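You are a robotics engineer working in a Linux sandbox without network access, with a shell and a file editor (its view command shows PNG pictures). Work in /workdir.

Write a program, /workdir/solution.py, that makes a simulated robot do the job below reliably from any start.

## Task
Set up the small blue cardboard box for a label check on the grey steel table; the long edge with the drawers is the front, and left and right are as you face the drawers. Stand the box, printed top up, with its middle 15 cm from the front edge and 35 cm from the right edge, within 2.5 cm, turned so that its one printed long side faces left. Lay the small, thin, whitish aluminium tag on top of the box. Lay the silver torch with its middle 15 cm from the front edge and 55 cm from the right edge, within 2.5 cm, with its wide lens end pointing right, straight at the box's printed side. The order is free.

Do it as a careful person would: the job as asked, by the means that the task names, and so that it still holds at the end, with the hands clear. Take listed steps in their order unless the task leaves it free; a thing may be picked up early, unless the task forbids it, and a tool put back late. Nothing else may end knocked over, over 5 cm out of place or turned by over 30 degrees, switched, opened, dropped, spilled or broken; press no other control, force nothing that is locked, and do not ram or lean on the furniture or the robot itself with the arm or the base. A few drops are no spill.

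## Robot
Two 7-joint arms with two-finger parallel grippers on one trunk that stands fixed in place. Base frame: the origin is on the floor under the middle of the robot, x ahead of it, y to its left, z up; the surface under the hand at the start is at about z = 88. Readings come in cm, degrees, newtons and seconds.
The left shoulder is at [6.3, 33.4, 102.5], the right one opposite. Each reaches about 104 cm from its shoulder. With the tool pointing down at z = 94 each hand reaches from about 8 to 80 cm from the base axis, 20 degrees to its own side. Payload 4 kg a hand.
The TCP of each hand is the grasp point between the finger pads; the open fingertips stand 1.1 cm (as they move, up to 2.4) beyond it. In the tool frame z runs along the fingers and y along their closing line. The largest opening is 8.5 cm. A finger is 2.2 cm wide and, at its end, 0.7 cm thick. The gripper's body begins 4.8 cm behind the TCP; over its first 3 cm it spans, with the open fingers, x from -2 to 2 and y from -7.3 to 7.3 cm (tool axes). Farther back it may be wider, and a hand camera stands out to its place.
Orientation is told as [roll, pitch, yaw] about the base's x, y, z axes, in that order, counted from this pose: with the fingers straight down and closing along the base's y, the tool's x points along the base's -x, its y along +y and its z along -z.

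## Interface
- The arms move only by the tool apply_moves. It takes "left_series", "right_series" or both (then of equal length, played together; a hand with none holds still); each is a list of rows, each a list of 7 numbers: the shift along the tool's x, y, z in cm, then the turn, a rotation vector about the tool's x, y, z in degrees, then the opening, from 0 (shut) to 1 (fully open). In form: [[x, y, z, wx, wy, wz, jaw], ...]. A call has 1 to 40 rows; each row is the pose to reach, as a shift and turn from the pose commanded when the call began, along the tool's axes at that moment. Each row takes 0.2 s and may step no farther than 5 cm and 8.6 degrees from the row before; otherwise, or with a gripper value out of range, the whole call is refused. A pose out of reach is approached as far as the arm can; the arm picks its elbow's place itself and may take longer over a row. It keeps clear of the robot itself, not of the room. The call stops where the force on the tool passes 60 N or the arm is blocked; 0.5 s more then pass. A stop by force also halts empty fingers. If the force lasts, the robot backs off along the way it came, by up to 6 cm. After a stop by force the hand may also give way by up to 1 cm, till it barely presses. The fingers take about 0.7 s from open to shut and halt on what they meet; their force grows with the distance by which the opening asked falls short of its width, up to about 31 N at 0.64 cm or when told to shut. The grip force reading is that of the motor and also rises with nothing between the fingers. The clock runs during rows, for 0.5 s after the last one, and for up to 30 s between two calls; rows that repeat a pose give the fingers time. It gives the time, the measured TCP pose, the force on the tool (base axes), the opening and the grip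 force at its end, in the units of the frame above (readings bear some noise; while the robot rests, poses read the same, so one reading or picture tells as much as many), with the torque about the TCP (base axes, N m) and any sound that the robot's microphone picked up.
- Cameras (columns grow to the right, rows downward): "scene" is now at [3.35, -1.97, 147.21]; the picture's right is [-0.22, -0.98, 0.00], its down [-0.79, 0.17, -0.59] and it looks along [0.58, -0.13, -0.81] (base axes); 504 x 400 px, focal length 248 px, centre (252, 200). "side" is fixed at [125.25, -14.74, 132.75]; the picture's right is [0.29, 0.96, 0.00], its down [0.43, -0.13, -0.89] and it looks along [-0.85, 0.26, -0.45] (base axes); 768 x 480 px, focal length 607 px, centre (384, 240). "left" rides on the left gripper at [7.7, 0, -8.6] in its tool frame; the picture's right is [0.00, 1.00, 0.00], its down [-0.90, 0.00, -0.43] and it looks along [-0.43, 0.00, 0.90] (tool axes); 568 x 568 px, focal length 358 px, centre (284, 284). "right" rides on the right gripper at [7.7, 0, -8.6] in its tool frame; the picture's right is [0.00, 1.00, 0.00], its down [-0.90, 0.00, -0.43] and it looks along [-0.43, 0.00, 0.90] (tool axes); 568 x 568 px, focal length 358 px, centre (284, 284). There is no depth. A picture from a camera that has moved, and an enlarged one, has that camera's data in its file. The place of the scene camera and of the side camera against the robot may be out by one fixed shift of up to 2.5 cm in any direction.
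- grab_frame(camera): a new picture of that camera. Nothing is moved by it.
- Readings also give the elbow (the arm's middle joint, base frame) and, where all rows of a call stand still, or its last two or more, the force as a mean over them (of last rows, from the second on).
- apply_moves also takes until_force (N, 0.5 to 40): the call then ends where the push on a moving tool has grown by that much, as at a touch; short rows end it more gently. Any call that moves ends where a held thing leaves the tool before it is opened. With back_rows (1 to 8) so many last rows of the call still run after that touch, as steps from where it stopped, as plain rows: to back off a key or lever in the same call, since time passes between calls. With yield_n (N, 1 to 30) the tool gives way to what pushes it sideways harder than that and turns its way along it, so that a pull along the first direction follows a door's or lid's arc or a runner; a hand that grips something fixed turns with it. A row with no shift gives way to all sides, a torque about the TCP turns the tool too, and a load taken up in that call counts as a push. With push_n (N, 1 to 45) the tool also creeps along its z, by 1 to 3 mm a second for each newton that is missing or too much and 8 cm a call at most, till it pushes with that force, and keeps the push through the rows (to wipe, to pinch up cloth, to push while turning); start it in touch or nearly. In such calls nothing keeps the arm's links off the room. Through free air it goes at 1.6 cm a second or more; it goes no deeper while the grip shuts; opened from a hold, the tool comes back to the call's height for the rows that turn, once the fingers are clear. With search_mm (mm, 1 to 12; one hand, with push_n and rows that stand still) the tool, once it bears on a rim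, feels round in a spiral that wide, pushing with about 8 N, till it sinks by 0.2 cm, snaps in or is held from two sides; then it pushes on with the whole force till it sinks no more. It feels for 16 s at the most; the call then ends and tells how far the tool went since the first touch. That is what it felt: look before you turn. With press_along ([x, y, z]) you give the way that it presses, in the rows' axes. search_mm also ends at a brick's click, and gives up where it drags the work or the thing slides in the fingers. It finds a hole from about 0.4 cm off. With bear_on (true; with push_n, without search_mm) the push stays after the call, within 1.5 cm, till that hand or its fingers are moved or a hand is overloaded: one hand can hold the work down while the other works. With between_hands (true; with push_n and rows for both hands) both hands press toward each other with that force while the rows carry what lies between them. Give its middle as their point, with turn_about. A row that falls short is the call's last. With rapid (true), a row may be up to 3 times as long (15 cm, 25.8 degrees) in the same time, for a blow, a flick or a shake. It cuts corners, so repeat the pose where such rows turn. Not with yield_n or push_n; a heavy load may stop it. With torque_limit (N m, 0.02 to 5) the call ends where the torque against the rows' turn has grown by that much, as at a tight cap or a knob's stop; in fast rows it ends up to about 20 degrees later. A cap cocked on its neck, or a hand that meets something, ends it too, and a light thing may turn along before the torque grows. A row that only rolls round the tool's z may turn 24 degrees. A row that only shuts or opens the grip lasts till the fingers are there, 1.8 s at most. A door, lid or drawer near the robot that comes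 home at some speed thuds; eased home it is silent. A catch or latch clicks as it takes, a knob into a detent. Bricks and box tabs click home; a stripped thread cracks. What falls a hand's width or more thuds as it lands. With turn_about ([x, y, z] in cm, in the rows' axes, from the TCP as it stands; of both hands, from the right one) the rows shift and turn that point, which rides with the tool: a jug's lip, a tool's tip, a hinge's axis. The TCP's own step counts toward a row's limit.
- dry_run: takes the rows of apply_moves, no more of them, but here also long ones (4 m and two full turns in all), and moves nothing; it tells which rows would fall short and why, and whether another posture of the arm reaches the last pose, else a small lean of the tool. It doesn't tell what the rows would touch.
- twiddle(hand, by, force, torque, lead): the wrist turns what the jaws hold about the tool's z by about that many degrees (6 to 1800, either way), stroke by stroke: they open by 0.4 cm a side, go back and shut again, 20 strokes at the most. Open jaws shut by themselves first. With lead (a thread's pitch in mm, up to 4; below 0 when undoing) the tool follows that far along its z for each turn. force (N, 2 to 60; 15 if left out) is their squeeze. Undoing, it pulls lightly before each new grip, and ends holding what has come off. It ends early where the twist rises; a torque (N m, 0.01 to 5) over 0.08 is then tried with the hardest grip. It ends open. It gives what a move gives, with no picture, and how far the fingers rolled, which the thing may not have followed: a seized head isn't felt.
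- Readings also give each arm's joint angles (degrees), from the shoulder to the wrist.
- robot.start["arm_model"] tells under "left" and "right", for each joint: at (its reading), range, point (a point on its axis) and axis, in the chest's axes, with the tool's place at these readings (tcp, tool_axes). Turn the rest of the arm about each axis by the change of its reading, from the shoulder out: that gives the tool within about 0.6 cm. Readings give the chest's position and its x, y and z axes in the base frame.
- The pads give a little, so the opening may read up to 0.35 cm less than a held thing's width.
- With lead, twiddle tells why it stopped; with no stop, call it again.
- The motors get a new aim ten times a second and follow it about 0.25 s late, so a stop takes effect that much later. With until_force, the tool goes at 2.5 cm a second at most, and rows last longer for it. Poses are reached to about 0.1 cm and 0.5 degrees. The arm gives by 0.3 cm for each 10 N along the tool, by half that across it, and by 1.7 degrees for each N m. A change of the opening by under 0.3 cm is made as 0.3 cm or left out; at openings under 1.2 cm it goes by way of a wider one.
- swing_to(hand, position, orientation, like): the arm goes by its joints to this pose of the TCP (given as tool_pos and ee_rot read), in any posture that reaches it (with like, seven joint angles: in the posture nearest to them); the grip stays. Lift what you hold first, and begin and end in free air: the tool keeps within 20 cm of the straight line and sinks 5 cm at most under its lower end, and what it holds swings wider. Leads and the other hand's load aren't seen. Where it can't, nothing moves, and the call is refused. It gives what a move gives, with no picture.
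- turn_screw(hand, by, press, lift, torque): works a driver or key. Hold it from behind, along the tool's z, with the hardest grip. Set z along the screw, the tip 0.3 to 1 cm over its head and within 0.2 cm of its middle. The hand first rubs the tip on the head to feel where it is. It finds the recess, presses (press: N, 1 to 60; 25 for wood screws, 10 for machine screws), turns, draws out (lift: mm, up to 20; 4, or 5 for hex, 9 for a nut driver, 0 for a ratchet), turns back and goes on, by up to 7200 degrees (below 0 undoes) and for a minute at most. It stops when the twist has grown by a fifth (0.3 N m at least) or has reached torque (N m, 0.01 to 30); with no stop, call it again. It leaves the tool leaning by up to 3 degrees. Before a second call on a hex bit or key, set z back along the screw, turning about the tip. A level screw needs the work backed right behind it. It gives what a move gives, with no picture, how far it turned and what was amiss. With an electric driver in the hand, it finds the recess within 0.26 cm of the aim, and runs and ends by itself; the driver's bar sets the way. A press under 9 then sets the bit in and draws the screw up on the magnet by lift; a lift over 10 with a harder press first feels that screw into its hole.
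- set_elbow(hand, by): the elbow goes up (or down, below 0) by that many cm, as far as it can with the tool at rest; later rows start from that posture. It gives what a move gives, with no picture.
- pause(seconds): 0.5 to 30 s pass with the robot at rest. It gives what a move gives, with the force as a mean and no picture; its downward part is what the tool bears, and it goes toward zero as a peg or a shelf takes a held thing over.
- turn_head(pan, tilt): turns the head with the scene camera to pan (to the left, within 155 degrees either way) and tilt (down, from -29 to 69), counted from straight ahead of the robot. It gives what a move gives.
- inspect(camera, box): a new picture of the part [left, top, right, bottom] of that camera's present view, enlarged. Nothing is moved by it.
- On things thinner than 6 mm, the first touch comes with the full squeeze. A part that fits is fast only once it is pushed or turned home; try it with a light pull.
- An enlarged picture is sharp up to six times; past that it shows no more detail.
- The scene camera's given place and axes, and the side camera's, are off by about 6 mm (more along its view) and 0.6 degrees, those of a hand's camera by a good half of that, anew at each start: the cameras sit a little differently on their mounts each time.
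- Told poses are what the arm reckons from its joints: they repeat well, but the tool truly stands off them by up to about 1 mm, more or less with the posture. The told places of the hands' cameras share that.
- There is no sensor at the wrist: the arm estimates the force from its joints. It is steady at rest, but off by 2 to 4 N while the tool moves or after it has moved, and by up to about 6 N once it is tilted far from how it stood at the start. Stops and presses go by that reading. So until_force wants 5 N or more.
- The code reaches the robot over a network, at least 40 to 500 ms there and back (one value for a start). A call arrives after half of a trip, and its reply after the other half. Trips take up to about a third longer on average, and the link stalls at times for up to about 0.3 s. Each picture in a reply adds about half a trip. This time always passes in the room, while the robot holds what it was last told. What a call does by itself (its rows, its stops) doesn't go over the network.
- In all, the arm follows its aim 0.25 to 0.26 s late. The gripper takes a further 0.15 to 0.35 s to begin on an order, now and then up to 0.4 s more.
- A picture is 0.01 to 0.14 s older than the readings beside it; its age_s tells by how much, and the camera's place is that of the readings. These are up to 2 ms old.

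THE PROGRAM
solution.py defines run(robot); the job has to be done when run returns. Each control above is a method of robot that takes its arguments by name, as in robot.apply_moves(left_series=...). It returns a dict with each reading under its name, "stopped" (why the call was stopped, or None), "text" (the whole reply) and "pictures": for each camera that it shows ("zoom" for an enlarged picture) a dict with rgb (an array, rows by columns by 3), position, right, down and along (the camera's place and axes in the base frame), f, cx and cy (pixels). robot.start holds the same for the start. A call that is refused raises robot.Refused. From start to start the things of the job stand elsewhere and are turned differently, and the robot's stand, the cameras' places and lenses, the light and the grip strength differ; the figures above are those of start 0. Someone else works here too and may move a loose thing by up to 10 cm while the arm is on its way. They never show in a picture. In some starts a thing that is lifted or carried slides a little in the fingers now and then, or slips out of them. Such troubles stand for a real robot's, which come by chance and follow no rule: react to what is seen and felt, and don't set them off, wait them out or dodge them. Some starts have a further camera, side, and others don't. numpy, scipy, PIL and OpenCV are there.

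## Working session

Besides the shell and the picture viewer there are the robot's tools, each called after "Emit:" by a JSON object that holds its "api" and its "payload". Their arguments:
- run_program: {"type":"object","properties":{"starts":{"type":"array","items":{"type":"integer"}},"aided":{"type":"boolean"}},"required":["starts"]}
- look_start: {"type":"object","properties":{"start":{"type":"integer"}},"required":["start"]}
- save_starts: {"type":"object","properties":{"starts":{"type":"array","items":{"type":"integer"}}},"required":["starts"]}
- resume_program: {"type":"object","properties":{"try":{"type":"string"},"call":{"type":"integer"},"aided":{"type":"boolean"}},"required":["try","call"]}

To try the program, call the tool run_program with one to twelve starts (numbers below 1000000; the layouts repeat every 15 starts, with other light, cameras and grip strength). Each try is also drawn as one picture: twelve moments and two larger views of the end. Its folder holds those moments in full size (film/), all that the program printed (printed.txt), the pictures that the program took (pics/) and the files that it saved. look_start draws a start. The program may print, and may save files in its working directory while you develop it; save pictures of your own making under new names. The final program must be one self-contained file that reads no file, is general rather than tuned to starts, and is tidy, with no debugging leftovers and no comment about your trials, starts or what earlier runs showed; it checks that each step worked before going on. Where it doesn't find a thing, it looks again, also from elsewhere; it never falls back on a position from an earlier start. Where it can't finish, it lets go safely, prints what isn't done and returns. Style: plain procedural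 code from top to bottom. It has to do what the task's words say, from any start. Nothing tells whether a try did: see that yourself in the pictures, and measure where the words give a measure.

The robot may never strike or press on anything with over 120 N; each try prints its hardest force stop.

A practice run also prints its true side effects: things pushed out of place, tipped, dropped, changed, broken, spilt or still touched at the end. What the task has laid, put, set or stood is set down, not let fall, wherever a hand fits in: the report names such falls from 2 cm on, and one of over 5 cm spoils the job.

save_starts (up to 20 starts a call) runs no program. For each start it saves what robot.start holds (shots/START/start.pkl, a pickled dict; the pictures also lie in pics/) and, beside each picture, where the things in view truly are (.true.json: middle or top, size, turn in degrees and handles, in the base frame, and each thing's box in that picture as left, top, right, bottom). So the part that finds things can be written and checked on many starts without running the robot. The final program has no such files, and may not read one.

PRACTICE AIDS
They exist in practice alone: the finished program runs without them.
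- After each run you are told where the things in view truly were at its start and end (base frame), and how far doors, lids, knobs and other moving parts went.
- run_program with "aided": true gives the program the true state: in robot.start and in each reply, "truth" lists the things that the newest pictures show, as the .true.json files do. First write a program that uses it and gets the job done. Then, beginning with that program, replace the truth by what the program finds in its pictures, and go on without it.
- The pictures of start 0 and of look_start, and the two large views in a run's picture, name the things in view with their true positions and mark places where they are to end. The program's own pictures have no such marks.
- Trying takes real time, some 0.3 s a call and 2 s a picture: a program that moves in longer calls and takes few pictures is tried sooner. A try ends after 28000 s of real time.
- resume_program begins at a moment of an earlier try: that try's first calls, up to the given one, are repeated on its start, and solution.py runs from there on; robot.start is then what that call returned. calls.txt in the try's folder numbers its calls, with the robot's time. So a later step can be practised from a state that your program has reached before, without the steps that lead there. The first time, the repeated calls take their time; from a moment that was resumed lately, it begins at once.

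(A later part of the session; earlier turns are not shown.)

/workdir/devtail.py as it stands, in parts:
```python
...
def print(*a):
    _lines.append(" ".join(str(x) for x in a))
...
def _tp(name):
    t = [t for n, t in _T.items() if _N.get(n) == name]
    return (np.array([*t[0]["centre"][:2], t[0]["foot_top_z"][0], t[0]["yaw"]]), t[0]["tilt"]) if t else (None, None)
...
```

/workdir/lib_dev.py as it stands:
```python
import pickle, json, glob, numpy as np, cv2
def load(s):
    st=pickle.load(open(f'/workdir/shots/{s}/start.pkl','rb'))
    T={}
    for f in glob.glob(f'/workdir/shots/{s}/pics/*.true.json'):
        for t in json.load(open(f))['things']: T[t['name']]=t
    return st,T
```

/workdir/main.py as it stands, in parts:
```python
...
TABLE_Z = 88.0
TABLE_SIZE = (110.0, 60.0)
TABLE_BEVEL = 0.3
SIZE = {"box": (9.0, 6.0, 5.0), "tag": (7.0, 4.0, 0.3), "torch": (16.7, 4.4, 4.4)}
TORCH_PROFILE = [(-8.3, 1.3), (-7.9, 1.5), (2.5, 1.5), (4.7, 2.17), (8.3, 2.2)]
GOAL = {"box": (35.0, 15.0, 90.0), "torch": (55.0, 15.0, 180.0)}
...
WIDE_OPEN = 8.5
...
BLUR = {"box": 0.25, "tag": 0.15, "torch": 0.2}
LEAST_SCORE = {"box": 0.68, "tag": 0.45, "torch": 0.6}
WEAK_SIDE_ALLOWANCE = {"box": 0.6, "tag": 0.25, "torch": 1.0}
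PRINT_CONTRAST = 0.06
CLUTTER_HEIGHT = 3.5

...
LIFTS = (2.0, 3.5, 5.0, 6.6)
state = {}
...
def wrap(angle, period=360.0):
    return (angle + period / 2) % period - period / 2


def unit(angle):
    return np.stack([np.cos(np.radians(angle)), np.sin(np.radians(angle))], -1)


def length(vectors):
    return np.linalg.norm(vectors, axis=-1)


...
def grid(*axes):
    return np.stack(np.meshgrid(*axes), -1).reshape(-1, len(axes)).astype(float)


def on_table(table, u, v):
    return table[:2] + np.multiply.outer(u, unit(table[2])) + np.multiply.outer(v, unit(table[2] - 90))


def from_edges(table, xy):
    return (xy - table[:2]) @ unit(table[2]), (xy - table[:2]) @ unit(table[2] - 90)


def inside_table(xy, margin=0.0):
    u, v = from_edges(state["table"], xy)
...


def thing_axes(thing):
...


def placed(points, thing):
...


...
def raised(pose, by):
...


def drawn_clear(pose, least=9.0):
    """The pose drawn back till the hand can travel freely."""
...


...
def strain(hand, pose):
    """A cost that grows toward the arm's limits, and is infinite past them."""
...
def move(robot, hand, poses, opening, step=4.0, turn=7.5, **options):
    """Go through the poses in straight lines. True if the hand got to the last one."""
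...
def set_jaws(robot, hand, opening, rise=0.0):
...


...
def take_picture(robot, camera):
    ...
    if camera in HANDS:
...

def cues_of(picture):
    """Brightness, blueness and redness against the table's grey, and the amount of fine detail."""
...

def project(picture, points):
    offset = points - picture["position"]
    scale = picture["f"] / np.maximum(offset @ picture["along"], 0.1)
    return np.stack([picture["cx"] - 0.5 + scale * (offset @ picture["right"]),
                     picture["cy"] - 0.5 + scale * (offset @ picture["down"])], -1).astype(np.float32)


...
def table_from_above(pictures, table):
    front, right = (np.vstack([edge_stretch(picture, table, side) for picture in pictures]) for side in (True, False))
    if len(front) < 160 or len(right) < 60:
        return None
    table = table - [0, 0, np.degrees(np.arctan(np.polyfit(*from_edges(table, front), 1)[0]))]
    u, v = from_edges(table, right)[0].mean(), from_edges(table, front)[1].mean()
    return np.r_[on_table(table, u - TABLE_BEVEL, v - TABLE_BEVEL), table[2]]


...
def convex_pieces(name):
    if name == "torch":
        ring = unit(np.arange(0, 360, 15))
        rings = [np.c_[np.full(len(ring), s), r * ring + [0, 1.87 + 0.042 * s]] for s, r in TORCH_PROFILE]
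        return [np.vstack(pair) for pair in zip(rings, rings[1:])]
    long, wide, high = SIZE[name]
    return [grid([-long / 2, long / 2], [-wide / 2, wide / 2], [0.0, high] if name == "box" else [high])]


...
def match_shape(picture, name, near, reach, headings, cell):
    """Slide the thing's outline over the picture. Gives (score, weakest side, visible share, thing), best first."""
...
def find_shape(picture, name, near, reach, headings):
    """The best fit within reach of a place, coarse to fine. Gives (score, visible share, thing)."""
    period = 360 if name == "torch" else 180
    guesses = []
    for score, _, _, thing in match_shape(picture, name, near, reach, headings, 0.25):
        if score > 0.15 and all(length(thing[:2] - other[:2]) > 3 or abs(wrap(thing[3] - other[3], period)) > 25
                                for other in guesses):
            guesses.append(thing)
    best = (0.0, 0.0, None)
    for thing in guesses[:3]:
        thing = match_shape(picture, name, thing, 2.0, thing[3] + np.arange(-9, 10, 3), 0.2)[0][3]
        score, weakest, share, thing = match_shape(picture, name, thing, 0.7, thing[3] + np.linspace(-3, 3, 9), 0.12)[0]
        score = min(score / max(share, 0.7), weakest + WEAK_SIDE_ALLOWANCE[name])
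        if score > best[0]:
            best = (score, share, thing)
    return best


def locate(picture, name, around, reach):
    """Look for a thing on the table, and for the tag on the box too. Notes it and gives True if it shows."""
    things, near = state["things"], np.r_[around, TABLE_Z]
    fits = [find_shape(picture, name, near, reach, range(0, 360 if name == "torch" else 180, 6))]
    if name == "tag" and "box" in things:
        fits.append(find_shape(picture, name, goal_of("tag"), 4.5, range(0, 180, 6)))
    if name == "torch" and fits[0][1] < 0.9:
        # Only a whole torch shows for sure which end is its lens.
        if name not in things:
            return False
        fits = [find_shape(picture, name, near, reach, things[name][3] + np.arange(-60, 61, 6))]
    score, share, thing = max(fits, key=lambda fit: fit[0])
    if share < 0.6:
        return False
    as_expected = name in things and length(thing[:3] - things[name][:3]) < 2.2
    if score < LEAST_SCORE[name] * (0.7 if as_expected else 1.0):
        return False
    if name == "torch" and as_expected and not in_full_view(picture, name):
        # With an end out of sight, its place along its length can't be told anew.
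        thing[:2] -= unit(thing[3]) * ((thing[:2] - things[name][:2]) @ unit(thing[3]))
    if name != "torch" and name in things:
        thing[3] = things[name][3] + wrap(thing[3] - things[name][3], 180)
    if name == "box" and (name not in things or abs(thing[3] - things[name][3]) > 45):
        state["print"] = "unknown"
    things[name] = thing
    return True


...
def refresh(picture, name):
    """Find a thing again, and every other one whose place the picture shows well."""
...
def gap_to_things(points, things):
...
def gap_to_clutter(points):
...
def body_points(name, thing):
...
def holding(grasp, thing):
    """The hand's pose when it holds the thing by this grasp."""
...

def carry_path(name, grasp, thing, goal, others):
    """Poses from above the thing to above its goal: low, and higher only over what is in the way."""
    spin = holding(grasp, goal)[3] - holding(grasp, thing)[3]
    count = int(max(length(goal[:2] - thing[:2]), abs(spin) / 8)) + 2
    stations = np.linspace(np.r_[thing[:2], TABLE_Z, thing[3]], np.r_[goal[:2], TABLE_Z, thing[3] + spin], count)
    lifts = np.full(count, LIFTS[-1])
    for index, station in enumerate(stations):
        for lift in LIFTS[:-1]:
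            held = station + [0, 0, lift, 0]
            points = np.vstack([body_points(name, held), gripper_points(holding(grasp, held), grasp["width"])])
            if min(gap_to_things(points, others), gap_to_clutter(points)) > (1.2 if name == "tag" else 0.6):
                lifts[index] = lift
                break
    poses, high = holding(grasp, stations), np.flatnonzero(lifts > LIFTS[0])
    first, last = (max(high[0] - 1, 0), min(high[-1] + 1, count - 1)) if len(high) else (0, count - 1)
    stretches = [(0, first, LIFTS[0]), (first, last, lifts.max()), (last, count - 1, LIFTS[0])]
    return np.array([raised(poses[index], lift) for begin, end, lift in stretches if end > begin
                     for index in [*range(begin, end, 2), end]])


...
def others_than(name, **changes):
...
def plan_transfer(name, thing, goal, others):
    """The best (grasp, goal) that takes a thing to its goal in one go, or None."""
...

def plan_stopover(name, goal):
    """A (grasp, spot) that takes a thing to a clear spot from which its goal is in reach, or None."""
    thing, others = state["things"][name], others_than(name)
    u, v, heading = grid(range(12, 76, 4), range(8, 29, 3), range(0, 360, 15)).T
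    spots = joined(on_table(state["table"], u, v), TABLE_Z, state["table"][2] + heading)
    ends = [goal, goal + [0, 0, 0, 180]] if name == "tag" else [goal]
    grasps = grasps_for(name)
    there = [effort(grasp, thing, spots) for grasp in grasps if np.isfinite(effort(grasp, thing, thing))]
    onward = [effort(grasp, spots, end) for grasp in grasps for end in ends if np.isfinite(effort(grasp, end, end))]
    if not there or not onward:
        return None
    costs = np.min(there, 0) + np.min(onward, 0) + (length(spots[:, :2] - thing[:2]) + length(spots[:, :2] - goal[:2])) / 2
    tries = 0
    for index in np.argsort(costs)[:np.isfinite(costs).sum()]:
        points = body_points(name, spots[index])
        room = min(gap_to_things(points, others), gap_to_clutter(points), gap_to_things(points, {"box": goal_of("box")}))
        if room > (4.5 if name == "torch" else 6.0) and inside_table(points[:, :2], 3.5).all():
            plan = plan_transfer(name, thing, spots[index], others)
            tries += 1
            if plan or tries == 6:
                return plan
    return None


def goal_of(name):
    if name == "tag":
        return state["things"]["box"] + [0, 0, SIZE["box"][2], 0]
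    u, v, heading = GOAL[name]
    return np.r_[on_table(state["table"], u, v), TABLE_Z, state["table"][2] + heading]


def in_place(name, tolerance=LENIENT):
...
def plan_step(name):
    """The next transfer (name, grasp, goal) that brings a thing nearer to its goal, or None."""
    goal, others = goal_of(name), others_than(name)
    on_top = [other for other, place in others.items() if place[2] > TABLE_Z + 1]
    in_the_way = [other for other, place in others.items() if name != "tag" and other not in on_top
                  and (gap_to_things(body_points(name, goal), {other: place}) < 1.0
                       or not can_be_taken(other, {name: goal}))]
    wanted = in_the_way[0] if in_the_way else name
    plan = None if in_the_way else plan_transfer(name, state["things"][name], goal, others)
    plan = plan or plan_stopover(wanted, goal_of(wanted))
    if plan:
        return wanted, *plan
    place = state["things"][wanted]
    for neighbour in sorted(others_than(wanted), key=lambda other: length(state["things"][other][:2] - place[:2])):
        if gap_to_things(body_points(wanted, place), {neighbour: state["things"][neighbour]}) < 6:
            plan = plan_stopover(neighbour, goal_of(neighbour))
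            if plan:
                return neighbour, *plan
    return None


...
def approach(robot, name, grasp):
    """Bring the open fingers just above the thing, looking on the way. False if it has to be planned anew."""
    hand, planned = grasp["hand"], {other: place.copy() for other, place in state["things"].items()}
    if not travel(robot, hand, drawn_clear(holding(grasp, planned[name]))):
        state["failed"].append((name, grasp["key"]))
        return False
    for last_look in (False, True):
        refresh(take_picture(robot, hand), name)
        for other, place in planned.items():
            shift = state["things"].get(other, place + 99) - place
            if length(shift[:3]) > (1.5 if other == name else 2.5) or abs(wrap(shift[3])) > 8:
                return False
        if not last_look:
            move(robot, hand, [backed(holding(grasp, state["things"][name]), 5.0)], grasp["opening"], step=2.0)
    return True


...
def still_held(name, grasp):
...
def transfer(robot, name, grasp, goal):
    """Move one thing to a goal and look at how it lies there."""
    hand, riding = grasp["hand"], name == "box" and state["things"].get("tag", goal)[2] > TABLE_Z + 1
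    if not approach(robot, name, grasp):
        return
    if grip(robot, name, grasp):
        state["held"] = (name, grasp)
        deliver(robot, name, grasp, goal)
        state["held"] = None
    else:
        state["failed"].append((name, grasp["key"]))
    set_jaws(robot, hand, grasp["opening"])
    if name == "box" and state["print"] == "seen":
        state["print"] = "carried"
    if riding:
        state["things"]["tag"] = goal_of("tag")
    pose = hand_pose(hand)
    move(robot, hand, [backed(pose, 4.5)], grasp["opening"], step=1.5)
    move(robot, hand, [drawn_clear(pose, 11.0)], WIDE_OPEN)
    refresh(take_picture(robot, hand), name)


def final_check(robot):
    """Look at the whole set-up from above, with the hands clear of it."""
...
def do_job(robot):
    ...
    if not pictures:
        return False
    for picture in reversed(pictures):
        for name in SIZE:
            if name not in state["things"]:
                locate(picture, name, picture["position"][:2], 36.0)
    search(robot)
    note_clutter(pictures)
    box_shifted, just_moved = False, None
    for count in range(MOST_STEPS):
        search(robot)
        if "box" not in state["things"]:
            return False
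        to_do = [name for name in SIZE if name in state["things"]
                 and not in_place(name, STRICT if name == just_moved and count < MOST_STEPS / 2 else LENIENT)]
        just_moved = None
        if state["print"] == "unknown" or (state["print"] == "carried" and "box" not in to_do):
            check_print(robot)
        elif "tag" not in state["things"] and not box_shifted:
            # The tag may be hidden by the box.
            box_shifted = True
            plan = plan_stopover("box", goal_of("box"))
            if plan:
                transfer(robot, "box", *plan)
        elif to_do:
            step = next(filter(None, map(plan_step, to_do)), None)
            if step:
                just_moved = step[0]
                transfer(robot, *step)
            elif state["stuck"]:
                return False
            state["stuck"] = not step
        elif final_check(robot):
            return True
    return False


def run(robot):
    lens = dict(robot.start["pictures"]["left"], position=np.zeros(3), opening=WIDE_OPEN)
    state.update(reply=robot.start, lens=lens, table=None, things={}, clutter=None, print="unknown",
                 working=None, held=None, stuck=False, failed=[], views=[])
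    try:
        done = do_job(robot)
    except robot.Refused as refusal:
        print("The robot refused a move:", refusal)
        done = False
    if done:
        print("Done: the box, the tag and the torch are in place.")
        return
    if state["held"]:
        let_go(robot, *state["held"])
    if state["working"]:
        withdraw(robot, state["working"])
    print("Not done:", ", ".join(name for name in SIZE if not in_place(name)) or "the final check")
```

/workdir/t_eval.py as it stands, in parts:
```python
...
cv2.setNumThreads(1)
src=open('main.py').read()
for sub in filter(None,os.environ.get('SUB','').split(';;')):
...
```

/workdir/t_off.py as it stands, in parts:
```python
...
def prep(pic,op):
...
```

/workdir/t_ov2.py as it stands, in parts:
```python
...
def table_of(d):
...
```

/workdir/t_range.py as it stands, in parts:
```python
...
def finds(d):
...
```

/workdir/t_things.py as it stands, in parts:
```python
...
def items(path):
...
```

```bash
cd /workdir && cp main.py old/main_v3.py && python - <<'EOF'
s=open('main.py').read()
def sub(a,b):
    global s
    assert s.count(a)==1,(s.count(a),a)
    s=s.replace(a,b)
sub('''    guesses = []
    for score, _, _, thing in match_shape(picture, name, near, reach, headings, 0.25):
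        if score > 0.15 and all(length(thing[:2] - other[:2]) > 3 or abs(wrap(thing[3] - other[3], period)) > 25
                                for other in guesses):
            guesses.append(thing)
    best = (0.0, 0.0, None)
    for thing in guesses[:3]:
        thing = match_shape(picture, name, thing, 2.0, thing[3] + np.arange(-9, 10, 3), 0.2)[0][3]
        score, weakest, share, thing = match_shape(picture, name, thing, 0.7, thing[3] + np.linspace(-3, 3, 9), 0.12)[0]
        score = min(score / max(share, 0.7), weakest + WEAK_SIDE_ALLOWANCE[name])
''','''    rough, guesses = match_shape(moved_ahead(picture, CAMERA_PLAY[0]), name, near, reach, headings, 0.25), []
    for score, _, _, thing in rough:
        if score > max(0.15, 0.6 * rough[0][0]) and all(
                length(thing[:2] - other[:2]) > 3 or abs(wrap(thing[3] - other[3], period)) > 25 for other in guesses):
            guesses.append(thing)
    best = (0.0, 0.0, None)
    for guess in guesses[:3]:
        fits = [match_shape(moved_ahead(picture, by), name, guess, 2.0, guess[3] + np.arange(-9, 10, 3), 0.2)[0]
                for by in CAMERA_PLAY]
        index = np.argmax([fit[0] - 0.005 * rank for rank, fit in enumerate(fits)])
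        closer, thing = moved_ahead(picture, CAMERA_PLAY[index]), fits[index][3]
        score, weakest, share, thing = match_shape(closer, name, thing, 0.7, thing[3] + np.linspace(-3, 3, 9), 0.12)[0]
        score = min(score / max(share, 0.7), weakest + WEAK_SIDE_ALLOWANCE[name])
''')
sub('''def project(picture, points):''','''def moved_ahead(picture, by):
    """The picture with its camera taken to sit farther along its view."""
    return dict(picture, position=picture["position"] + by * np.asarray(picture["along"]))


def project(picture, points):''')
sub('''PRINT_CONTRAST = 0.06
''','''CAMERA_PLAY = (-0.4, 0.4, -1.2, 1.2, -2.0)    # how far along its view a camera may sit from its told place
PRINT_CONTRAST = 0.06
''')
open('main.py','w').write(s)
EOF
cat > t_replay.py <<'EOF'
# re-run logged finds with the present main.py; compare to the logged result
import os; os.environ['OMP_NUM_THREADS']='1'; os.environ['OPENBLAS_NUM_THREADS']='1'
import main as S, numpy as np, pickle, sys, re, cv2, time
from t_off import prep
from t_ov2 import table_of
from t_range import finds
from multiprocessing import Pool
def job(d):
    L=pickle.load(open(f'runs/{d}/log.pkl','rb')); T=S.state['table']=table_of(d); R=[]; done=set()
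    for i,n,sc,sh,uv in finds(d):
        if (i,n) in done or (n=='tag' and sc<0.6): continue
        done.add((i,n)); e=L[i]
        th=np.r_[S.on_table(T,*uv[:2]),uv[2],uv[3]+T[2]]
        p=prep(e[2],e[4][e[1]+'_opening']); p['cues']=S.cues_of(p)
        t=time.process_time()
        s,h,f=S.find_shape(p,n,th,6,range(0,360 if n=='torch' else 180,6))
        R.append((n,d[9:],i,sc,round(float(s),2),round(float(h),2),round(float(S.length(f[:2]-th[:2])),1),round(float(abs(S.wrap(f[3]-th[3],360 if n=='torch' else 180)))),time.process_time()-t))
    return R
if __name__=='__main__':
    R=sum(Pool(2).map(job,[a.split('/')[-1] for a in sys.argv[1:]],1),[])
    for n in S.SIZE:
        t=[r for r in R if r[0]==n]
        print(n,len(t),'old',np.percentile([r[3] for r in t],[0,2,10,50]).round(2),'new',np.percentile([r[4] for r in t],[0,2,10,50]).round(2),'time %.1f'%np.mean([r[-1] for r in t]))
        print('  low',*[' '.join(map(str,r[1:-1]))+' |' for r in sorted(t,key=lambda r:r[4])[:5]])
        print('  far',*[' '.join(map(str,r[1:-1]))+' |' for r in sorted(t,key=lambda r:-r[6]-r[7]/5)[:5]])
EOF
time python t_replay.py runs/012_* runs/013_*
```

```text
box 187 old [0.48 0.6  0.85 1.02] new [0.8  0.91 0.92 1.05] time 0.4
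  low 106 20 0.77 0.8 1.0 0.1 1 | 106 13 0.66 0.9 1.0 0.1 1 | 2120 19 0.87 0.9 1.0 0.1 0 | 2116 10 0.87 0.91 1.0 0.0 1 | 2120 26 0.86 0.91 1.0 0.5 1 |
  far 2117 10 0.48 1.04 1.0 1.9 90 | 2119 7 0.94 1.03 1.0 0.5 2 | 109 7 0.97 1.05 1.0 0.6 1 | 2117 5 0.7 1.05 1.0 0.4 2 | 2117 12 0.84 1.06 1.0 0.6 1 |
tag 157 old [0.77 0.81 0.85 0.92] new [0.82 0.92 0.93 0.95] time 0.3
  low 103 14 0.84 0.82 0.99 0.0 0 | 103 13 0.89 0.9 0.99 0.2 0 | 2121 15 0.93 0.91 1.0 0.0 0 | 106 10 0.92 0.92 0.68 0.2 1 | 113 9 0.9 0.92 1.0 0.0 2 |
  far 111 18 0.88 0.95 1.0 0.7 2 | 2123 14 0.91 0.95 1.0 0.9 1 | 114 3 0.91 0.95 1.0 0.8 1 | 2120 26 0.89 0.95 1.0 1.0 0 | 113 17 0.93 0.96 1.0 0.9 0 |
torch 171 old [0.54 0.61 0.71 0.88] new [0.6  0.72 0.79 0.92] time 1.1
  low 2115 14 0.66 0.6 1.0 0.2 1 | 100 13 0.66 0.66 1.0 0.3 1 | 2115 15 0.68 0.69 0.74 0.1 0 | 100 15 0.67 0.71 1.0 0.4 0 | 100 16 0.61 0.73 0.78 0.5 1 |
  far 110 13 0.77 0.81 1.0 1.2 0 | 111 3 0.76 0.84 1.0 0.7 2 | 112 15 0.61 0.8 0.99 0.9 1 | 102 12 0.7 0.86 1.0 0.8 1 | 2122 11 0.86 1.03 1.0 0.9 0 |
real	2m52.766s
user	5m23.382s
sys	0m4.066s
```

```bash
cd /workdir && time F=3 M=1 K=5 python t_eval.py runs/006_* runs/008_* runs/010_* runs/011_*
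```

```text
box 185 scores pct [0.89 0.92 1.02 1.05] err pct [0.32 0.63 1.17] ang [0.  0.8 1.5]
  low  006:6 17 0.89 1.0 -0.1 -0.6 -0.2 | 006:5 10 0.9 1.0 -0.1 0.0 0.8 | 006:6 13 0.91 1.0 0.7 0.2 -1.0 | 008:10 10 0.91 1.0 -0.4 0.2 0.8 | 006:4 14 0.92 1.0 0.1 0.1 1.0 |
  err  008:2 2 1.07 0.8 -0.6 -1.0 0.0 | 008:10 2 1.07 0.74 -1.1 0.2 -0.8 |
  false 006:4 24 0.58 0.97 32.0 46.0 | 006:4 9 0.37 0.74 18.0 8.0 | 006:6 3 0.35 1.0 26.0 3.0 | 008:8 3 0.3 0.82 22.0 3.0 | 011:36 3 0.3 1.0 26.0 3.0 |
tag 144 scores pct [0.83 0.92 0.94 0.94] err pct [0.4  0.72 1.61] ang [0.5 1.  1.5]
  low  008:11 5 0.83 0.61 0.4 -0.3 0.5 | 008:12 7 0.86 0.64 -0.1 0.2 0.2 | 011:36 4 0.88 0.79 -0.2 -1.6 -0.5 | 006:6 13 0.89 1.0 0.4 -0.0 0.5 | 008:13 4 0.89 0.76 -0.2 0.5 0.0 |
  err  011:36 4 0.88 0.79 -0.2 -1.6 -0.5 | 008:10 6 0.95 0.76 -0.2 1.4 -0.2 |
  false 008:7 12 0.95 1.0 43.0 15.0 | 006:5 9 0.3 1.0 60.0 14.0 | 008:9 15 0.29 0.84 53.0 5.0 | 008:13 15 0.28 0.61 52.0 13.0 | 008:8 6 0.28 0.78 51.0 18.0 |
torch 150 scores pct [0.52 0.74 0.85 0.92] err pct [0.31 0.8  1.64] ang [0.8 1.2 2.2]
  low  010:36 12 0.52 1.0 -0.2 0.2 1.5 | 010:40 22 0.64 1.0 -0.3 -0.7 1.5 | 008:10 12 0.67 1.0 -1.2 0.2 -0.8 | 010:36 11 0.67 1.0 0.1 0.2 1.5 | 011:36 16 0.7 1.0 0.2 0.2 0.0 |
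  err  006:4 7 0.82 1.0 -1.3 -1.0 1.5 | 006:1 8 0.84 1.0 -1.2 -1.1 0.8 |
  false 006:4 18 0.41 0.69 58.0 6.0 | 010:40 18 0.4 0.72 58.0 5.0 | 010:40 21 0.4 0.65 44.0 16.0 | 008:2 15 0.39 0.69 58.0 5.0 | 011:42 21 0.39 0.65 45.0 16.0 |
  flip margin ('006:4', 7, 0.06) ('010:40', 22, 0.1) ('008:10', 12, 0.12) ('008:12', 8, 0.13) ('010:40', 16, 0.13)
real	6m10.522s
user	11m57.341s
sys	0m5.030s
```

```bash
cd /workdir && python - <<'EOF'
s=open('main.py').read()
def sub(a,b):
    global s
    assert s.count(a)==1,(s.count(a),a)
    s=s.replace(a,b)
sub('match_shape(moved_ahead(picture, CAMERA_PLAY[0]), name, near, reach, headings, 0.25)','match_shape(picture, name, near, reach, headings, 0.25)')
sub('index = np.argmax([fit[0] - 0.005 * rank for rank, fit in enumerate(fits)])','index = np.argmax([fit[0] - 0.04 * by ** 2 for by, fit in zip(CAMERA_PLAY, fits)])')
sub('CAMERA_PLAY = (-0.4, 0.4, -1.2, 1.2, -2.0)','CAMERA_PLAY = (-1.4, -0.7, 0.0, 0.7, 1.4)')
sub('''    long, wide, high = SIZE[name]
    return [grid([-long''','''    long, wide, high = SIZE[name] - 2 * BEVEL[name] * np.array([1, 1, 0])
    return [grid([-long''')
sub('TABLE_BEVEL = 0.3\n','')
sub('TORCH_PROFILE = [','BEVEL = {"table": 0.3, "box": 0.05, "tag": 0.1}\nTORCH_PROFILE = [')
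sub('u - TABLE_BEVEL, v - TABLE_BEVEL','u - BEVEL["table"], v - BEVEL["table"]')
open('main.py','w').write(s)
EOF
sed -i "s/src=open('main.py').read()/src=open(os.environ.get('SRC','main.py')).read()/" t_eval.py
echo OLD; SRC=old/main_v3.py K=2 python t_eval.py runs/006_* runs/008_* runs/010_* runs/011_* | grep -v false; echo NEW;  K=4 python t_eval.py runs/006_* runs/008_* runs/010_* runs/011_* | grep -v false; python t_replay.py runs/013_start2117 runs/013_start2122 runs/012_start100 runs/013_start112 runs/012_start106 runs/013_start2115 | grep -v far
```

```text
OLD
box 184 scores pct [0.84 0.91 0.97 1.04] err pct [0.28 0.51 0.91] ang [0.  0.8 1.5]
  low  011:42 7 0.84 1.0 0.3 0.3 0.0 | 008:12 7 0.85 1.0 -0.1 -0.2 0.0 |
  err  008:10 2 1.05 0.71 0.1 0.9 0.8 |
tag 144 scores pct [0.78 0.85 0.9  0.92] err pct [0.3  0.56 0.81] ang [0.5 1.  2. ]
  low  008:12 7 0.78 0.65 0.3 0.5 0.2 | 008:11 5 0.81 0.6 0.4 -0.0 0.5 |
  err  008:10 17 0.94 1.0 -0.8 0.1 -1.0 |
torch 151 scores pct [0.54 0.68 0.83 0.89] err pct [0.32 0.81 1.71] ang [0.8 1.  1.8]
  low  010:36 12 0.54 0.86 0.2 0.2 1.5 | 010:36 11 0.56 1.0 -0.2 0.2 0.8 |
  err  010:40 15 0.75 1.0 -1.7 0.2 0.8 |
NEW
box 186 scores pct [0.85 0.92 1.02 1.05] err pct [0.3  0.51 0.85] ang [0.  0.8 1.5]
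  low  006:6 17 0.85 1.0 -0.1 -0.5 -0.2 | 006:5 10 0.91 1.0 -0.2 0.1 0.8 | 006:6 13 0.91 1.0 0.6 0.2 -1.0 | 008:2 17 0.91 1.0 -0.2 -0.0 0.0 |
  err  008:7 2 1.06 1.0 -0.6 -0.6 0.0 | 008:10 17 0.94 1.0 0.8 -0.1 0.0 |
tag 144 scores pct [0.85 0.92 0.94 0.95] err pct [0.32 0.57 0.81] ang [0.4 1.  2.5]
  low  008:11 5 0.85 0.62 0.2 -0.0 0.5 | 008:12 7 0.85 0.64 0.2 0.4 -0.5 | 006:6 13 0.88 1.0 0.6 -0.1 -0.2 | 010:36 4 0.9 0.74 -0.3 -0.5 1.0 |
  err  008:10 17 0.96 1.0 -0.8 0.1 -1.0 | 006:6 7 0.95 1.0 -0.3 0.7 0.2 |
torch 150 scores pct [0.58 0.75 0.87 0.93] err pct [0.28 0.81 1.71] ang [0.8 1.  1.8]
  low  010:36 12 0.58 0.94 -0.2 0.1 1.5 | 010:40 22 0.62 1.0 -0.2 -0.5 1.5 | 011:36 16 0.66 0.99 -0.1 0.1 0.0 | 006:3 15 0.68 0.76 -0.4 0.1 -0.5 |
  err  010:40 15 0.75 1.0 -1.7 0.2 0.8 | 006:1 8 0.83 1.0 -0.9 -0.9 0.8 |
box 53 old [0.48 0.48 0.6  0.93] new [0.8  0.83 0.92 1.04] time 0.5
  low 106 20 0.77 0.8 1.0 0.0 2 | 106 13 0.66 0.83 1.0 0.0 1 | 2117 19 0.93 0.91 1.0 0.1 1 | 2115 17 0.93 0.91 1.0 0.0 1 | 2122 10 0.89 0.92 1.0 0.1 1 |
tag 35 old [0.78 0.79 0.84 0.9 ] new [0.91 0.92 0.93 0.95] time 0.3
  low 106 10 0.92 0.91 0.68 0.1 0 | 100 10 0.85 0.92 0.95 0.1 0 | 2117 29 0.9 0.93 1.0 0.0 2 | 2122 7 0.83 0.93 0.81 0.0 1 | 2122 9 0.79 0.93 0.8 0.2 1 |
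torch 45 old [0.61 0.61 0.66 0.83] new [0.67 0.68 0.77 0.9 ] time 1.2
  low 2115 14 0.66 0.67 1.0 0.0 0 | 2115 15 0.68 0.68 0.73 0.0 0 | 100 16 0.61 0.71 0.76 0.5 0 | 100 13 0.66 0.73 0.94 0.4 0 | 100 12 0.72 0.77 1.0 0.4 0 |
```

```bash
cd /workdir && sed -i 's/LEAST_SCORE = {"box": 0.68, "tag": 0.45, "torch": 0.6}/LEAST_SCORE = {"box": 0.68, "tag": 0.45, "torch": 0.55}/' main.py && cat > exp_drop.py <<'EOF'

# ======== experiment: what does a fall across the box's edge do to the tag?
MOST_STEPS = 60
_drops = [(a, d) for a, ds in ((0, (0.4, 1.0, 1.7, 2.4, 3.0, 1.3)), (90, (0.4, 0.8, 1.2, 1.6)), (30, (0.7, 1.5, 2.5))) for d in ds]
_deliver = deliver
_results = []
def deliver(robot, name, grasp, goal):
    if name != "tag" or goal[2] < 90 or not _drops:
        return _deliver(robot, name, grasp, goal)
    a, d = _drops.pop(0)
    hand, thing, T = grasp["hand"], state["things"]["tag"], state["table"]
    start = holding(grasp, thing)
    ends = [holding(grasp, np.r_[goal[:2] + (3 + d) * unit(T[2]), 88, T[2] + a + k]) for k in (0, 180)]
    end = min(ends, key=lambda e: abs(e[3] - start[3]) + strain(hand, e))
    sq = grasp["width"] - 1
    move(robot, hand, [raised(start, 6.6)], sq, step=2)
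    if abs(end[3] - start[3]) > 5: move(robot, hand, [np.r_[raised(start, 6.6)[:3], end[3:]]], sq, step=2)
    move(robot, hand, [raised(end, 6.6)], sq, step=2)
    held = still_held(name, grasp)
    before = _tp("tag")[1]
    set_jaws(robot, hand, grasp["width"] + 0.6)
    robot.pause(seconds=1)
    move(robot, hand, [raised(end, 17)], 8.5)
    take_picture(robot, hand)
    tp, tilt = _tp("tag")
    _results.append("angle %d overhang %.1f w%d held %d: tilt %s->%s at %s" % (a, d, grasp["width"], held, before, tilt, np.r_[from_edges(T, tp[:2]), tp[2], wrap(tp[3] - T[2])].round(1)))
    move(robot, hand, [raised(end, 8)], 8.5)
    thing[:] = *(goal[:2] + 7 * unit(T[2])), 88, thing[3]
_run2 = run
def run(robot):
    try: _run2(robot)
    finally: builtins.print("\n".join(_results))
EOF
cat main.py devtail.py exp_drop.py > solution.py && python -c "import solution"
```

```text
(no output)
```

Emit:
{"api": "run_program", "payload": {"starts": [36,38], "aided": true}}

```text
start 36: the program ran to its end; ended at 613 s after 375 calls; force stops 0; side effects: none; picture: runs/014_start36/film.png
truly, at the start (base frame, cm): parts box middle [32.9, 18.8, 90.5], turned 90.0 degrees; marking out table middle [55.0, 50.0, 44.0], turned -90.0 degrees; aluminium plate middle [37.8, 39.2, 88.1], turned 158.0 degrees; torch middle [42.0, 59.5, 90.2], turned 0.0 degrees; sanding block middle [52.0, 9.8, 89.5], turned -10.0 degrees; piston balance pan middle [73.0, 10.8, 94.3], slid to 0.0 (shut -0.1, open 0.4); piston balance middle [72.0, 10.8, 90.7], turned -90.0 degrees; marking out table drills drawer middle [39.4, 25.7, 74.2], slid to 0.0 (shut 0.0, open 28.8); ink pad middle [70.0, 50.0, 88.8], turned -90.0 degrees
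truly, at the end (base frame, cm): parts box middle [40.3, 29.8, 90.5], turned -178.0 degrees; marking out table middle [55.0, 50.0, 44.0], turned -90.0 degrees; aluminium plate middle [40.5, 29.8, 93.1], turned 2.0 degrees; torch middle [40.3, 50.0, 90.2], turned -91.0 degrees; sanding block middle [52.0, 9.8, 89.5], turned -10.0 degrees; funnel middle [72.0, 29.8, 94.2], turned -90.0 degrees; ink pad middle [70.0, 50.0, 88.8], turned -90.0 degrees; marking out table drills drawer middle [39.4, 25.7, 74.2], slid to 0.0 (shut 0.0, open 28.8)
truly, parts that move: piston balance pan slides from -1 (shut) to 4 (open) mm: 0 at the start, 0 to 0 on the way, 0 at the end; marking out table drills drawer slides from 0 (shut) to 288 (open) mm: 0 at the start, 0 to 0 on the way, 0 at the end; marking out table bolts drawer slides from 0 (shut) to 288 (open) mm: 0 at the start, 0 to 0 on the way, 0 at the end; marking out table vee blocks drawer slides from 0 (shut) to 288 (open) mm: 0 at the start, 0 to 0 on the way, 0 at the end; marking out table pastes drawer slides from 0 (shut) to 288 (open) mm: 0 at the start, 0 to 0 on the way, 0 at the end
Done: the box, the tag and the torch are in place.
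box tag tag tag tag tag tag tag tag tag tag tag box grip! tag tag tag carry! tag torch | slips 4
angle 0 overhang 0.4 w4 held 0: tilt 0->0 at [44.3 12.8 88.  45.8]
angle 0 overhang 1.0 w4 held 1: tilt 0->0 at [42.1 16.3 88.   2.8]
angle 0 overhang 1.7 w4 held 1: tilt 0->0 at [41.8 16.7 88.   7.8]
angle 0 overhang 2.4 w4 held 1: tilt 0->0 at [41.8 16.4 88.   4.8]
angle 0 overhang 3.0 w4 held 0: tilt 0->0 at [42.  16.6 88.   3.8]
angle 0 overhang 1.3 w4 held 0: tilt 0->0 at [42.  16.7 88.   5.8]
angle 90 overhang 0.4 w4 held 1: tilt 0->180 at [43.9 15.4 88.  79.8]
angle 90 overhang 0.8 w4 held 1: tilt 180->0 at [42.3 12.9 88.  77.8]
angle 90 overhang 1.2 w7 held 1: tilt 0->180 at [ 42.2  15.   88.  109.8]
angle 90 overhang 1.6 w7 held 1: tilt 180->180 at [40.9 15.  88.  87.8]
angle 30 overhang 0.7 w7 held 1: tilt 180->126 at [39.6 13.6 88.  -0.2]
angle 30 overhang 1.5 w4 held 1: tilt 0->0 at [  41.2   14.5   88.  -178.2]
angle 30 overhang 2.5 w4 held 1: tilt 0->0 at [  41.3   14.9   88.  -175.2]

start 38: the program ran to its end; ended at 1846 s after 892 calls; force stops 0; side effects: plate tipped; picture: runs/014_start38/film.png
truly, at the start (base frame, cm): parts box middle [33.6, 14.8, 90.5], turned 90.0 degrees; marking out table middle [55.0, 50.0, 44.0], turned -90.0 degrees; aluminium plate middle [39.6, 42.1, 88.1], turned 44.0 degrees; torch middle [43.6, 59.8, 90.2], turned 0.0 degrees; sanding block middle [50.7, 5.0, 89.5], turned -10.0 degrees; piston balance pan middle [71.7, 6.0, 94.3], slid to 0.0 (shut -0.1, open 0.4); ink pad middle [70.0, 50.0, 88.8], turned -90.0 degrees; piston balance middle [70.7, 6.0, 90.7], turned -90.0 degrees; marking out table drills drawer middle [39.4, 25.7, 74.2], slid to 0.0 (shut 0.0, open 28.8); felt dauber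 middle [55.0, 78.0, 89.9], turned -80.0 degrees
truly, at the end (base frame, cm): parts box middle [40.0, 29.6, 90.5], turned -180.0 degrees; marking out table middle [55.0, 50.0, 44.0], turned -90.0 degrees; aluminium plate middle [39.4, 34.8, 90.7], turned -90.0 degrees; torch middle [40.3, 49.9, 90.2], turned -91.0 degrees; marking out table drills drawer middle [39.4, 25.7, 74.2], slid to 0.0 (shut 0.0, open 28.8); ink pad middle [70.0, 50.0, 88.8], turned -90.0 degrees; funnel middle [70.7, 25.0, 94.2], turned -90.0 degrees; sanding block middle [50.7, 5.0, 89.5], turned -10.0 degrees
truly, parts that move: piston balance pan slides from -1 (shut) to 4 (open) mm: 0 at the start, 0 to 0 on the way, 0 at the end; marking out table drills drawer slides from 0 (shut) to 288 (open) mm: 0 at the start, 0 to 0 on the way, 0 at the end; marking out table bolts drawer slides from 0 (shut) to 288 (open) mm: 0 at the start, 0 to 0 on the way, 0 at the end; marking out table vee blocks drawer slides from 0 (shut) to 288 (open) mm: 0 at the start, 0 to 0 on the way, 0 at the end; marking out table pastes drawer slides from 0 (shut) to 288 (open) mm: 0 at the start, 0 to 0 on the way, 0 at the end
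Not done: tag
box approach! box approach! box tag tag tag approach! tag approach! box box tag tag tag tag tag tag tag tag tag tag tag approach! torch tag approach! tag approach! tag approach! tag approach! tag approach! tag approach! tag approach! | slips 5
angle 0 overhang 0.4 w4 held 1: tilt 0->0 at [41.9 12.7 88.  -5.1]
angle 0 overhang 1.0 w4 held 1: tilt 0->64 at [39.  14.5 88.  -0.1]
angle 0 overhang 1.7 w4 held 0: tilt 173->180 at [  47.3   13.7   88.  -178.1]
angle 0 overhang 2.4 w4 held 1: tilt 179->180 at [ 42.8  14.8  88.  177.9]
angle 0 overhang 3.0 w4 held 1: tilt 180->180 at [ 40.6  14.9  94.5 179.9]
angle 0 overhang 1.3 w4 held 1: tilt 180->136 at [ 40.5  14.2  88.  179.9]
angle 90 overhang 0.4 w4 held 0: tilt 180->180 at [ 41.5  14.   88.  179.9]
angle 90 overhang 0.8 w4 held 0: tilt 180->180 at [  41.9   13.4   88.  -174.1]
angle 90 overhang 1.2 w4 held 0: tilt 177->177 at [ 41.8  13.5  91.3 -90.1]
angle 90 overhang 1.6 w7 held 1: tilt 180->0 at [ 41.9  15.7  88.  -77.1]
angle 30 overhang 0.7 w7 held 0: tilt 0->0 at [ 41.7  15.9  88.  -76.1]
angle 30 overhang 1.5 w7 held 1: tilt 0->48 at [ 40.1  14.2  88.  179.9]
```

```bash
cd /workdir && for r in 014_start36 014_start38; do echo $r; awk '/^  picture/{p=$2} /find_shape tag/{ if ($0 ~ /tilt/) {t=$(NF-1); if (t%180>10 && t%180<170 && $4>0.42 && $6>=0.6) printf "%s:%s(z%s,t%s) ", p,$4, ($0 ~ / 93\. /)?"93":"88", t}}' runs/$r/log.txt; echo; done; python - <<'EOF'
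import pickle
for r in ('014_start36','014_start38'):
    L=pickle.load(open(f'/workdir/runs/{r}/log.pkl','rb')); print(r,[ (i,t['tilt']) for i,e in enumerate(L) for t in e[3] if t['name']=='aluminium plate' and 10<t['tilt']<170][:42])
EOF
```

```text
014_start36

014_start38
23:0.49(z93,t64) 29:0.50(z93,t64) 60:0.94(z88,t136) 61:0.77(z88,t136) 62:0.73(z88,t136) 88:0.65(z88,t48) 165:0.54(z88,t48) 199:0.59(z93,t48) 219:0.50(z93,t48) 238:0.52(z88,t48) 244:0.46(z93,t48) 312:0.54(z88,t48) 332:0.53(z93,t48) 
014_start36 [(50, 126), (51, 126), (52, 126), (53, 126), (54, 126), (55, 126), (56, 126), (57, 126), (58, 126), (59, 126)]
014_start38 [(17, 64), (18, 64), (19, 64), (20, 64), (21, 64), (22, 64), (23, 64), (24, 64), (25, 64), (26, 64), (27, 64), (28, 64), (29, 64), (30, 64), (31, 64), (32, 64), (33, 64), (34, 64), (35, 64), (36, 64), (37, 64), (38, 64), (59, 136), (60, 136), (61, 136), (62, 136), (83, 48), (84, 48), (85, 48), (86, 48), (87, 48), (88, 48), (89, 48), (90, 48), (91, 48), (92, 48), (93, 48), (94, 48), (95, 48), (96, 48), (97, 48), (98, 48)]
```

```bash
cd /workdir && python show.py 014_start38 17,23,59,60,88 320; grep -E 'picture|find_shape tag|plan_step|grip |TRANSFER' runs/014_start38/log.txt | sed -n '/picture 59 /,/picture 63 /p' | cut -c1-130
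```

```text
  picture 59 left tag
  picture 60 left tag
  find_shape tag score 0.94 share 0.72 [41.51 14.41 88.   -0.12] ERR [-0.99  0.26  0.  ] 0.0 tilt 136 (0.3s)
  find_shape tag score 0.29 share 1.00 [ 39.49  12.67  93.   -87.87] ERR [ 1.03 -1.48  5.  ] -87.8 tilt 136 (0.2s)
  plan_step tag -> ('tag', 'left 0 0.0 5.8 180.0', 0, array([ 34.79,  15.08,  93.  , -90.12])) (0.4s)
TRANSFER tag
  picture 61 left tag
  find_shape tag score 0.77 share 0.90 [42.01 14.08 88.    0.63] ERR [-1.49 -0.07  0.  ] 0.8 tilt 136 (0.3s)
  find_shape tag score 0.29 share 1.00 [30.21 12.75 93.   83.88] ERR [10.31 -1.38  5.  ] 84.0 tilt 136 (0.6s)
  picture 62 left tag
  find_shape tag score 0.73 share 0.97 [42.01 13.95 88.   -0.87] ERR [-1.49 -0.2   0.  ] -0.8 tilt 136 (0.3s)
  find_shape tag score 0.00 share 0.00   (0.1s)
  grip OK (0.0s)
  picture 63 left tag
```

View /tmp/show.png

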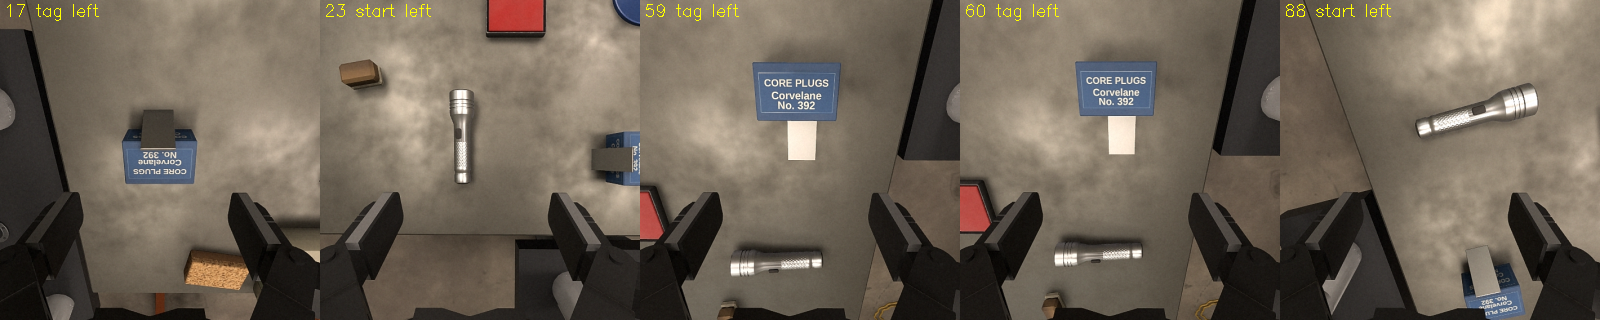

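```bash
cd /workdir && cp main.py old/main_v4.py && python - <<'EOF'
s=open('main.py').read()
def sub(a,b):
    global s
    assert s.count(a)==1,(s.count(a),a)
    s=s.replace(a,b)
sub('''LEAST_SCORE = {"box": 0.68, "tag": 0.45, "torch": 0.55}
''','''LEAST_SCORE = {"box": (0.68, 0.55), "tag": (0.68, 0.6), "torch": (0.55, 0.4)}    # anywhere, and where expected
''')
sub('''LEAST_SCORE[name] * (0.7 if as_expected else 1.0)''','''LEAST_SCORE[name][1 if as_expected else 0]''')
sub('''    things[name] = thing
    return True
''','''    things[name], state["last_seen"][name] = thing, thing.copy()
    return True
''')
sub('''def carry_path(name, grasp, thing, goal, others):
    """Poses from above the thing to above its goal: low, and higher only over what is in the way."""
    spin = holding(grasp, goal)[3] - holding(grasp, thing)[3]
    count = int(max(length(goal[:2] - thing[:2]), abs(spin) / 8)) + 2
    stations = np.linspace(np.r_[thing[:2], TABLE_Z, thing[3]], np.r_[goal[:2], TABLE_Z, thing[3] + spin], count)
    lifts = np.full(count, LIFTS[-1])
''','''def stations_between(thing, goal, spin):
    """The places, about a cm apart, over which a thing is led to its goal."""
    corners = np.zeros((1, 3))
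    if goal[2] > thing[2] + 1:
        # The tag goes onto the box end first, as it would turn over if it fell across the edge sideways.
        along, across, _ = thing_axes(goal) @ (thing[:3] - goal[:3])
        run_up = np.copysign(9.5, along)
        corners = np.array([[run_up, np.clip(across, -7.5, 7.5), 0], [run_up, 0, 0], [0, 0, 0]])
    stations = [np.r_[thing[:2], TABLE_Z, thing[3]]]
    for corner in placed(corners, goal):
        begin, end = stations[-1], np.r_[corner[:2], TABLE_Z, thing[3] + spin]
        count = int(max(length(end[:2] - begin[:2]), abs(end[3] - begin[3]) / 8)) + 2
        stations += list(np.linspace(begin, end, count)[1:])
    return np.array(stations)


def carry_path(name, grasp, thing, goal, others):
    """Poses from above the thing to above its goal: low, and higher only over what is in the way."""
    stations = stations_between(thing, goal, holding(grasp, goal)[3] - holding(grasp, thing)[3])
    count = len(stations)
    lifts = np.full(count, LIFTS[-1])
''')
sub('''def plan_stopover(name, goal):''','''def room_at(name, spot, others):
    """How much room a thing would have at a spot; none near the table's edge."""
    points = body_points(name, spot)
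    return min(gap_to_things(points, others), gap_to_clutter(points)) if inside_table(points[:, :2], 2.0).all() else 0.0


def plan_stopover(name, goal):''')
sub('''        points = body_points(name, spots[index])
        room = min(gap_to_things(points, others), gap_to_clutter(points), gap_to_things(points, {"box": goal_of("box")}))
        if room > (4.5 if name == "torch" else 6.0) and inside_table(points[:, :2], 3.5).all():
''','''        room = min(room_at(name, spots[index], things) for things in (others, {"box": goal_of("box")}))
        if room > (4.5 if name == "torch" else 6.0):
''')
sub('''def goal_of(name):''','''def plan_retreat(place):
    """A (grasp, spot) that draws the box lengthwise away from a place, or None."""
    box, others = state["things"]["box"], others_than("box")
    spot = np.r_[box[:2] + np.copysign(8.0, (box[:2] - place[:2]) @ unit(box[3])) * unit(box[3]), box[2:]]
    plan = plan_transfer("box", box, spot, others) if room_at("box", spot, others) > 1 else None
    return plan or plan_stopover("box", goal_of("box"))


def goal_of(name):''')
sub('''    goal, others = goal_of(name), others_than(name)
    on_top''','''    if name == "tag" and not in_place("box"):
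        return None
    goal, others = goal_of(name), others_than(name)
    on_top''')
sub('''        refresh(take_picture(robot, hand), name)
        for other, place in planned.items():
''','''        if not refresh(take_picture(robot, hand), name):
            state["failed"].append((name, grasp["key"]))
        for other, place in planned.items():
''')
sub('''    box_shifted, just_moved = False, None
''','''    checks_left, just_moved = 4, None
''')
sub('''        elif "tag" not in state["things"] and not box_shifted:
            # The tag may be hidden by the box.
            box_shifted = True
            plan = plan_stopover("box", goal_of("box"))
            if plan:
                transfer(robot, "box", *plan)
''','''        elif "tag" not in state["things"] and "tag" in state["last_seen"]:
            # The tag may lean on the box or be hidden by it.
            plan = plan_retreat(state["last_seen"]["tag"])
            if not plan or transfer(robot, "box", *plan):
                del state["last_seen"]["tag"]
''')
sub('''        elif final_check(robot):
            return True
    return False
''','''        else:
            done, checks_left = final_check(robot), checks_left - 1
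            if done or not checks_left:
                return done
    return False
''')
sub('''    """Move one thing to a goal and look at how it lies there."""''','''    """Move one thing to a goal and look at how it lies there. True if it is seen there."""''')
sub('''    if not approach(robot, name, grasp):
        return
''','''    if not approach(robot, name, grasp):
        return False
''')
sub('''    move(robot, hand, [drawn_clear(pose, 11.0)], WIDE_OPEN)
    refresh(take_picture(robot, hand), name)
''','''    move(robot, hand, [drawn_clear(pose, 11.0)], WIDE_OPEN)
    return refresh(take_picture(robot, hand), name) and length(state["things"][name][:3] - goal[:3]) < 2.0
''')
sub('''things={}, clutter=None, print="unknown",
                 working''','''things={}, last_seen={}, clutter=None,
                 print="unknown", working''')
open('main.py','w').write(s)
EOF
time python t_plan.py 450
```

```text
ok 450 of 450 steps [  0   0   0   0  26 203 217   3   0   1] max time 11.185349941253662
True 79 *torch->[67, 22, -118] stuck box:r0/0[35, 15, 90] tag:l10/0[35, 15, 90] stuck torch:l35/60[52, 14, -150] torch:r45/0[55, 15, -180]
True 192 box:r0/0[35, 15, 90] tag:l15/0[35, 15, 90] torch:l25/0[52, 11, -135] torch:r25/0[55, 15, -180] *tag->[42, 16, 119] box:r0/0[20, 8, 90] tag:r25/0[48, 26, -180] box:r0/0[35, 15, 90] tag:r20/0[35, 15, 90]
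True 199 box:r0/0[35, 15, 90] tag:l10/0[35, 15, 90] *torch->[73, 20, -112] stuck torch:l35/60[52, 11, -150] torch:r35/0[55, 15, -180]
True 275 box:r0/0[35, 15, 90] *torch->[72, 23, -118] tag:r15/0[35, 15, 90] stuck torch:l35/60[52, 14, -150] torch:r20/0[55, 15, -180]
True 405 box:r0/0[35, 15, 90] *torch->[69, 18, -119] tag:l20/0[35, 15, 90] stuck torch:l40/60[52, 11, -150] torch:l25/0[52, 11, -135] torch:r40/0[55, 15, -180]
True 420 box:r0/0[35, 15, 90] tag:l20/0[35, 15, 90] torch:l25/0[52, 11, -135] *torch->[58, 18, -140] stuck torch:r45/60[55, 15, -180] torch:r35/0[55, 15, -180]
real	4m30.785s
user	8m53.538s
sys	0m0.280s
```

```bash
cd /workdir && cat > exp_drop.py <<'EOF'

# ======== experiment: recovery from falls across the box's end
MOST_STEPS = 50
_drops = [1.0, 0.6, 1.4, 0.8, 2.0, 1.2]
_carry = carry
_results = []
def carry(robot, name, grasp, path):
    box = state["things"].get("box")
    if name != "tag" or not _drops or state["things"]["tag"][2] > 90 or length(path[-1, :2] - box[:2]) > 2.5:
        return _carry(robot, name, grasp, path)
    hand, sq = grasp["hand"], grasp["width"] - 1
    far = length(path[:, :2] - path[-1, :2])
    k = np.flatnonzero(far > 7.5)[-1]
    end = path[-1] + (path[k] - path[-1]) * [1, 1, 0, 0, 0] * (4.5 + _drops[0]) / far[k]
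    if not _carry(robot, name, grasp, np.vstack([path[:k + 1], end])): return False
    d = _drops.pop(0)
    before = _tp("tag")[1]
    set_jaws(robot, hand, grasp["width"] + 0.6)
    robot.pause(seconds=1)
    move(robot, hand, [raised(end, 12)], 8.5)
    take_picture(robot, hand)
    tp, tilt = _tp("tag"); T = state["table"]
    _results.append("overhang %.1f w%d: tilt %s->%s at %s" % (d, grasp["width"], before, tilt, np.r_[from_edges(T, tp[:2]), tp[2], wrap(tp[3] - T[2])].round(1)))
    move(robot, hand, [raised(path[-1], 1)], 0.0)
    return False
_run2 = run
def run(robot):
    try: _run2(robot)
    finally: builtins.print("\n".join(_results))
EOF
cat main.py devtail.py exp_drop.py > solution.py && python -c "import solution"
```

```text
(no output)
```

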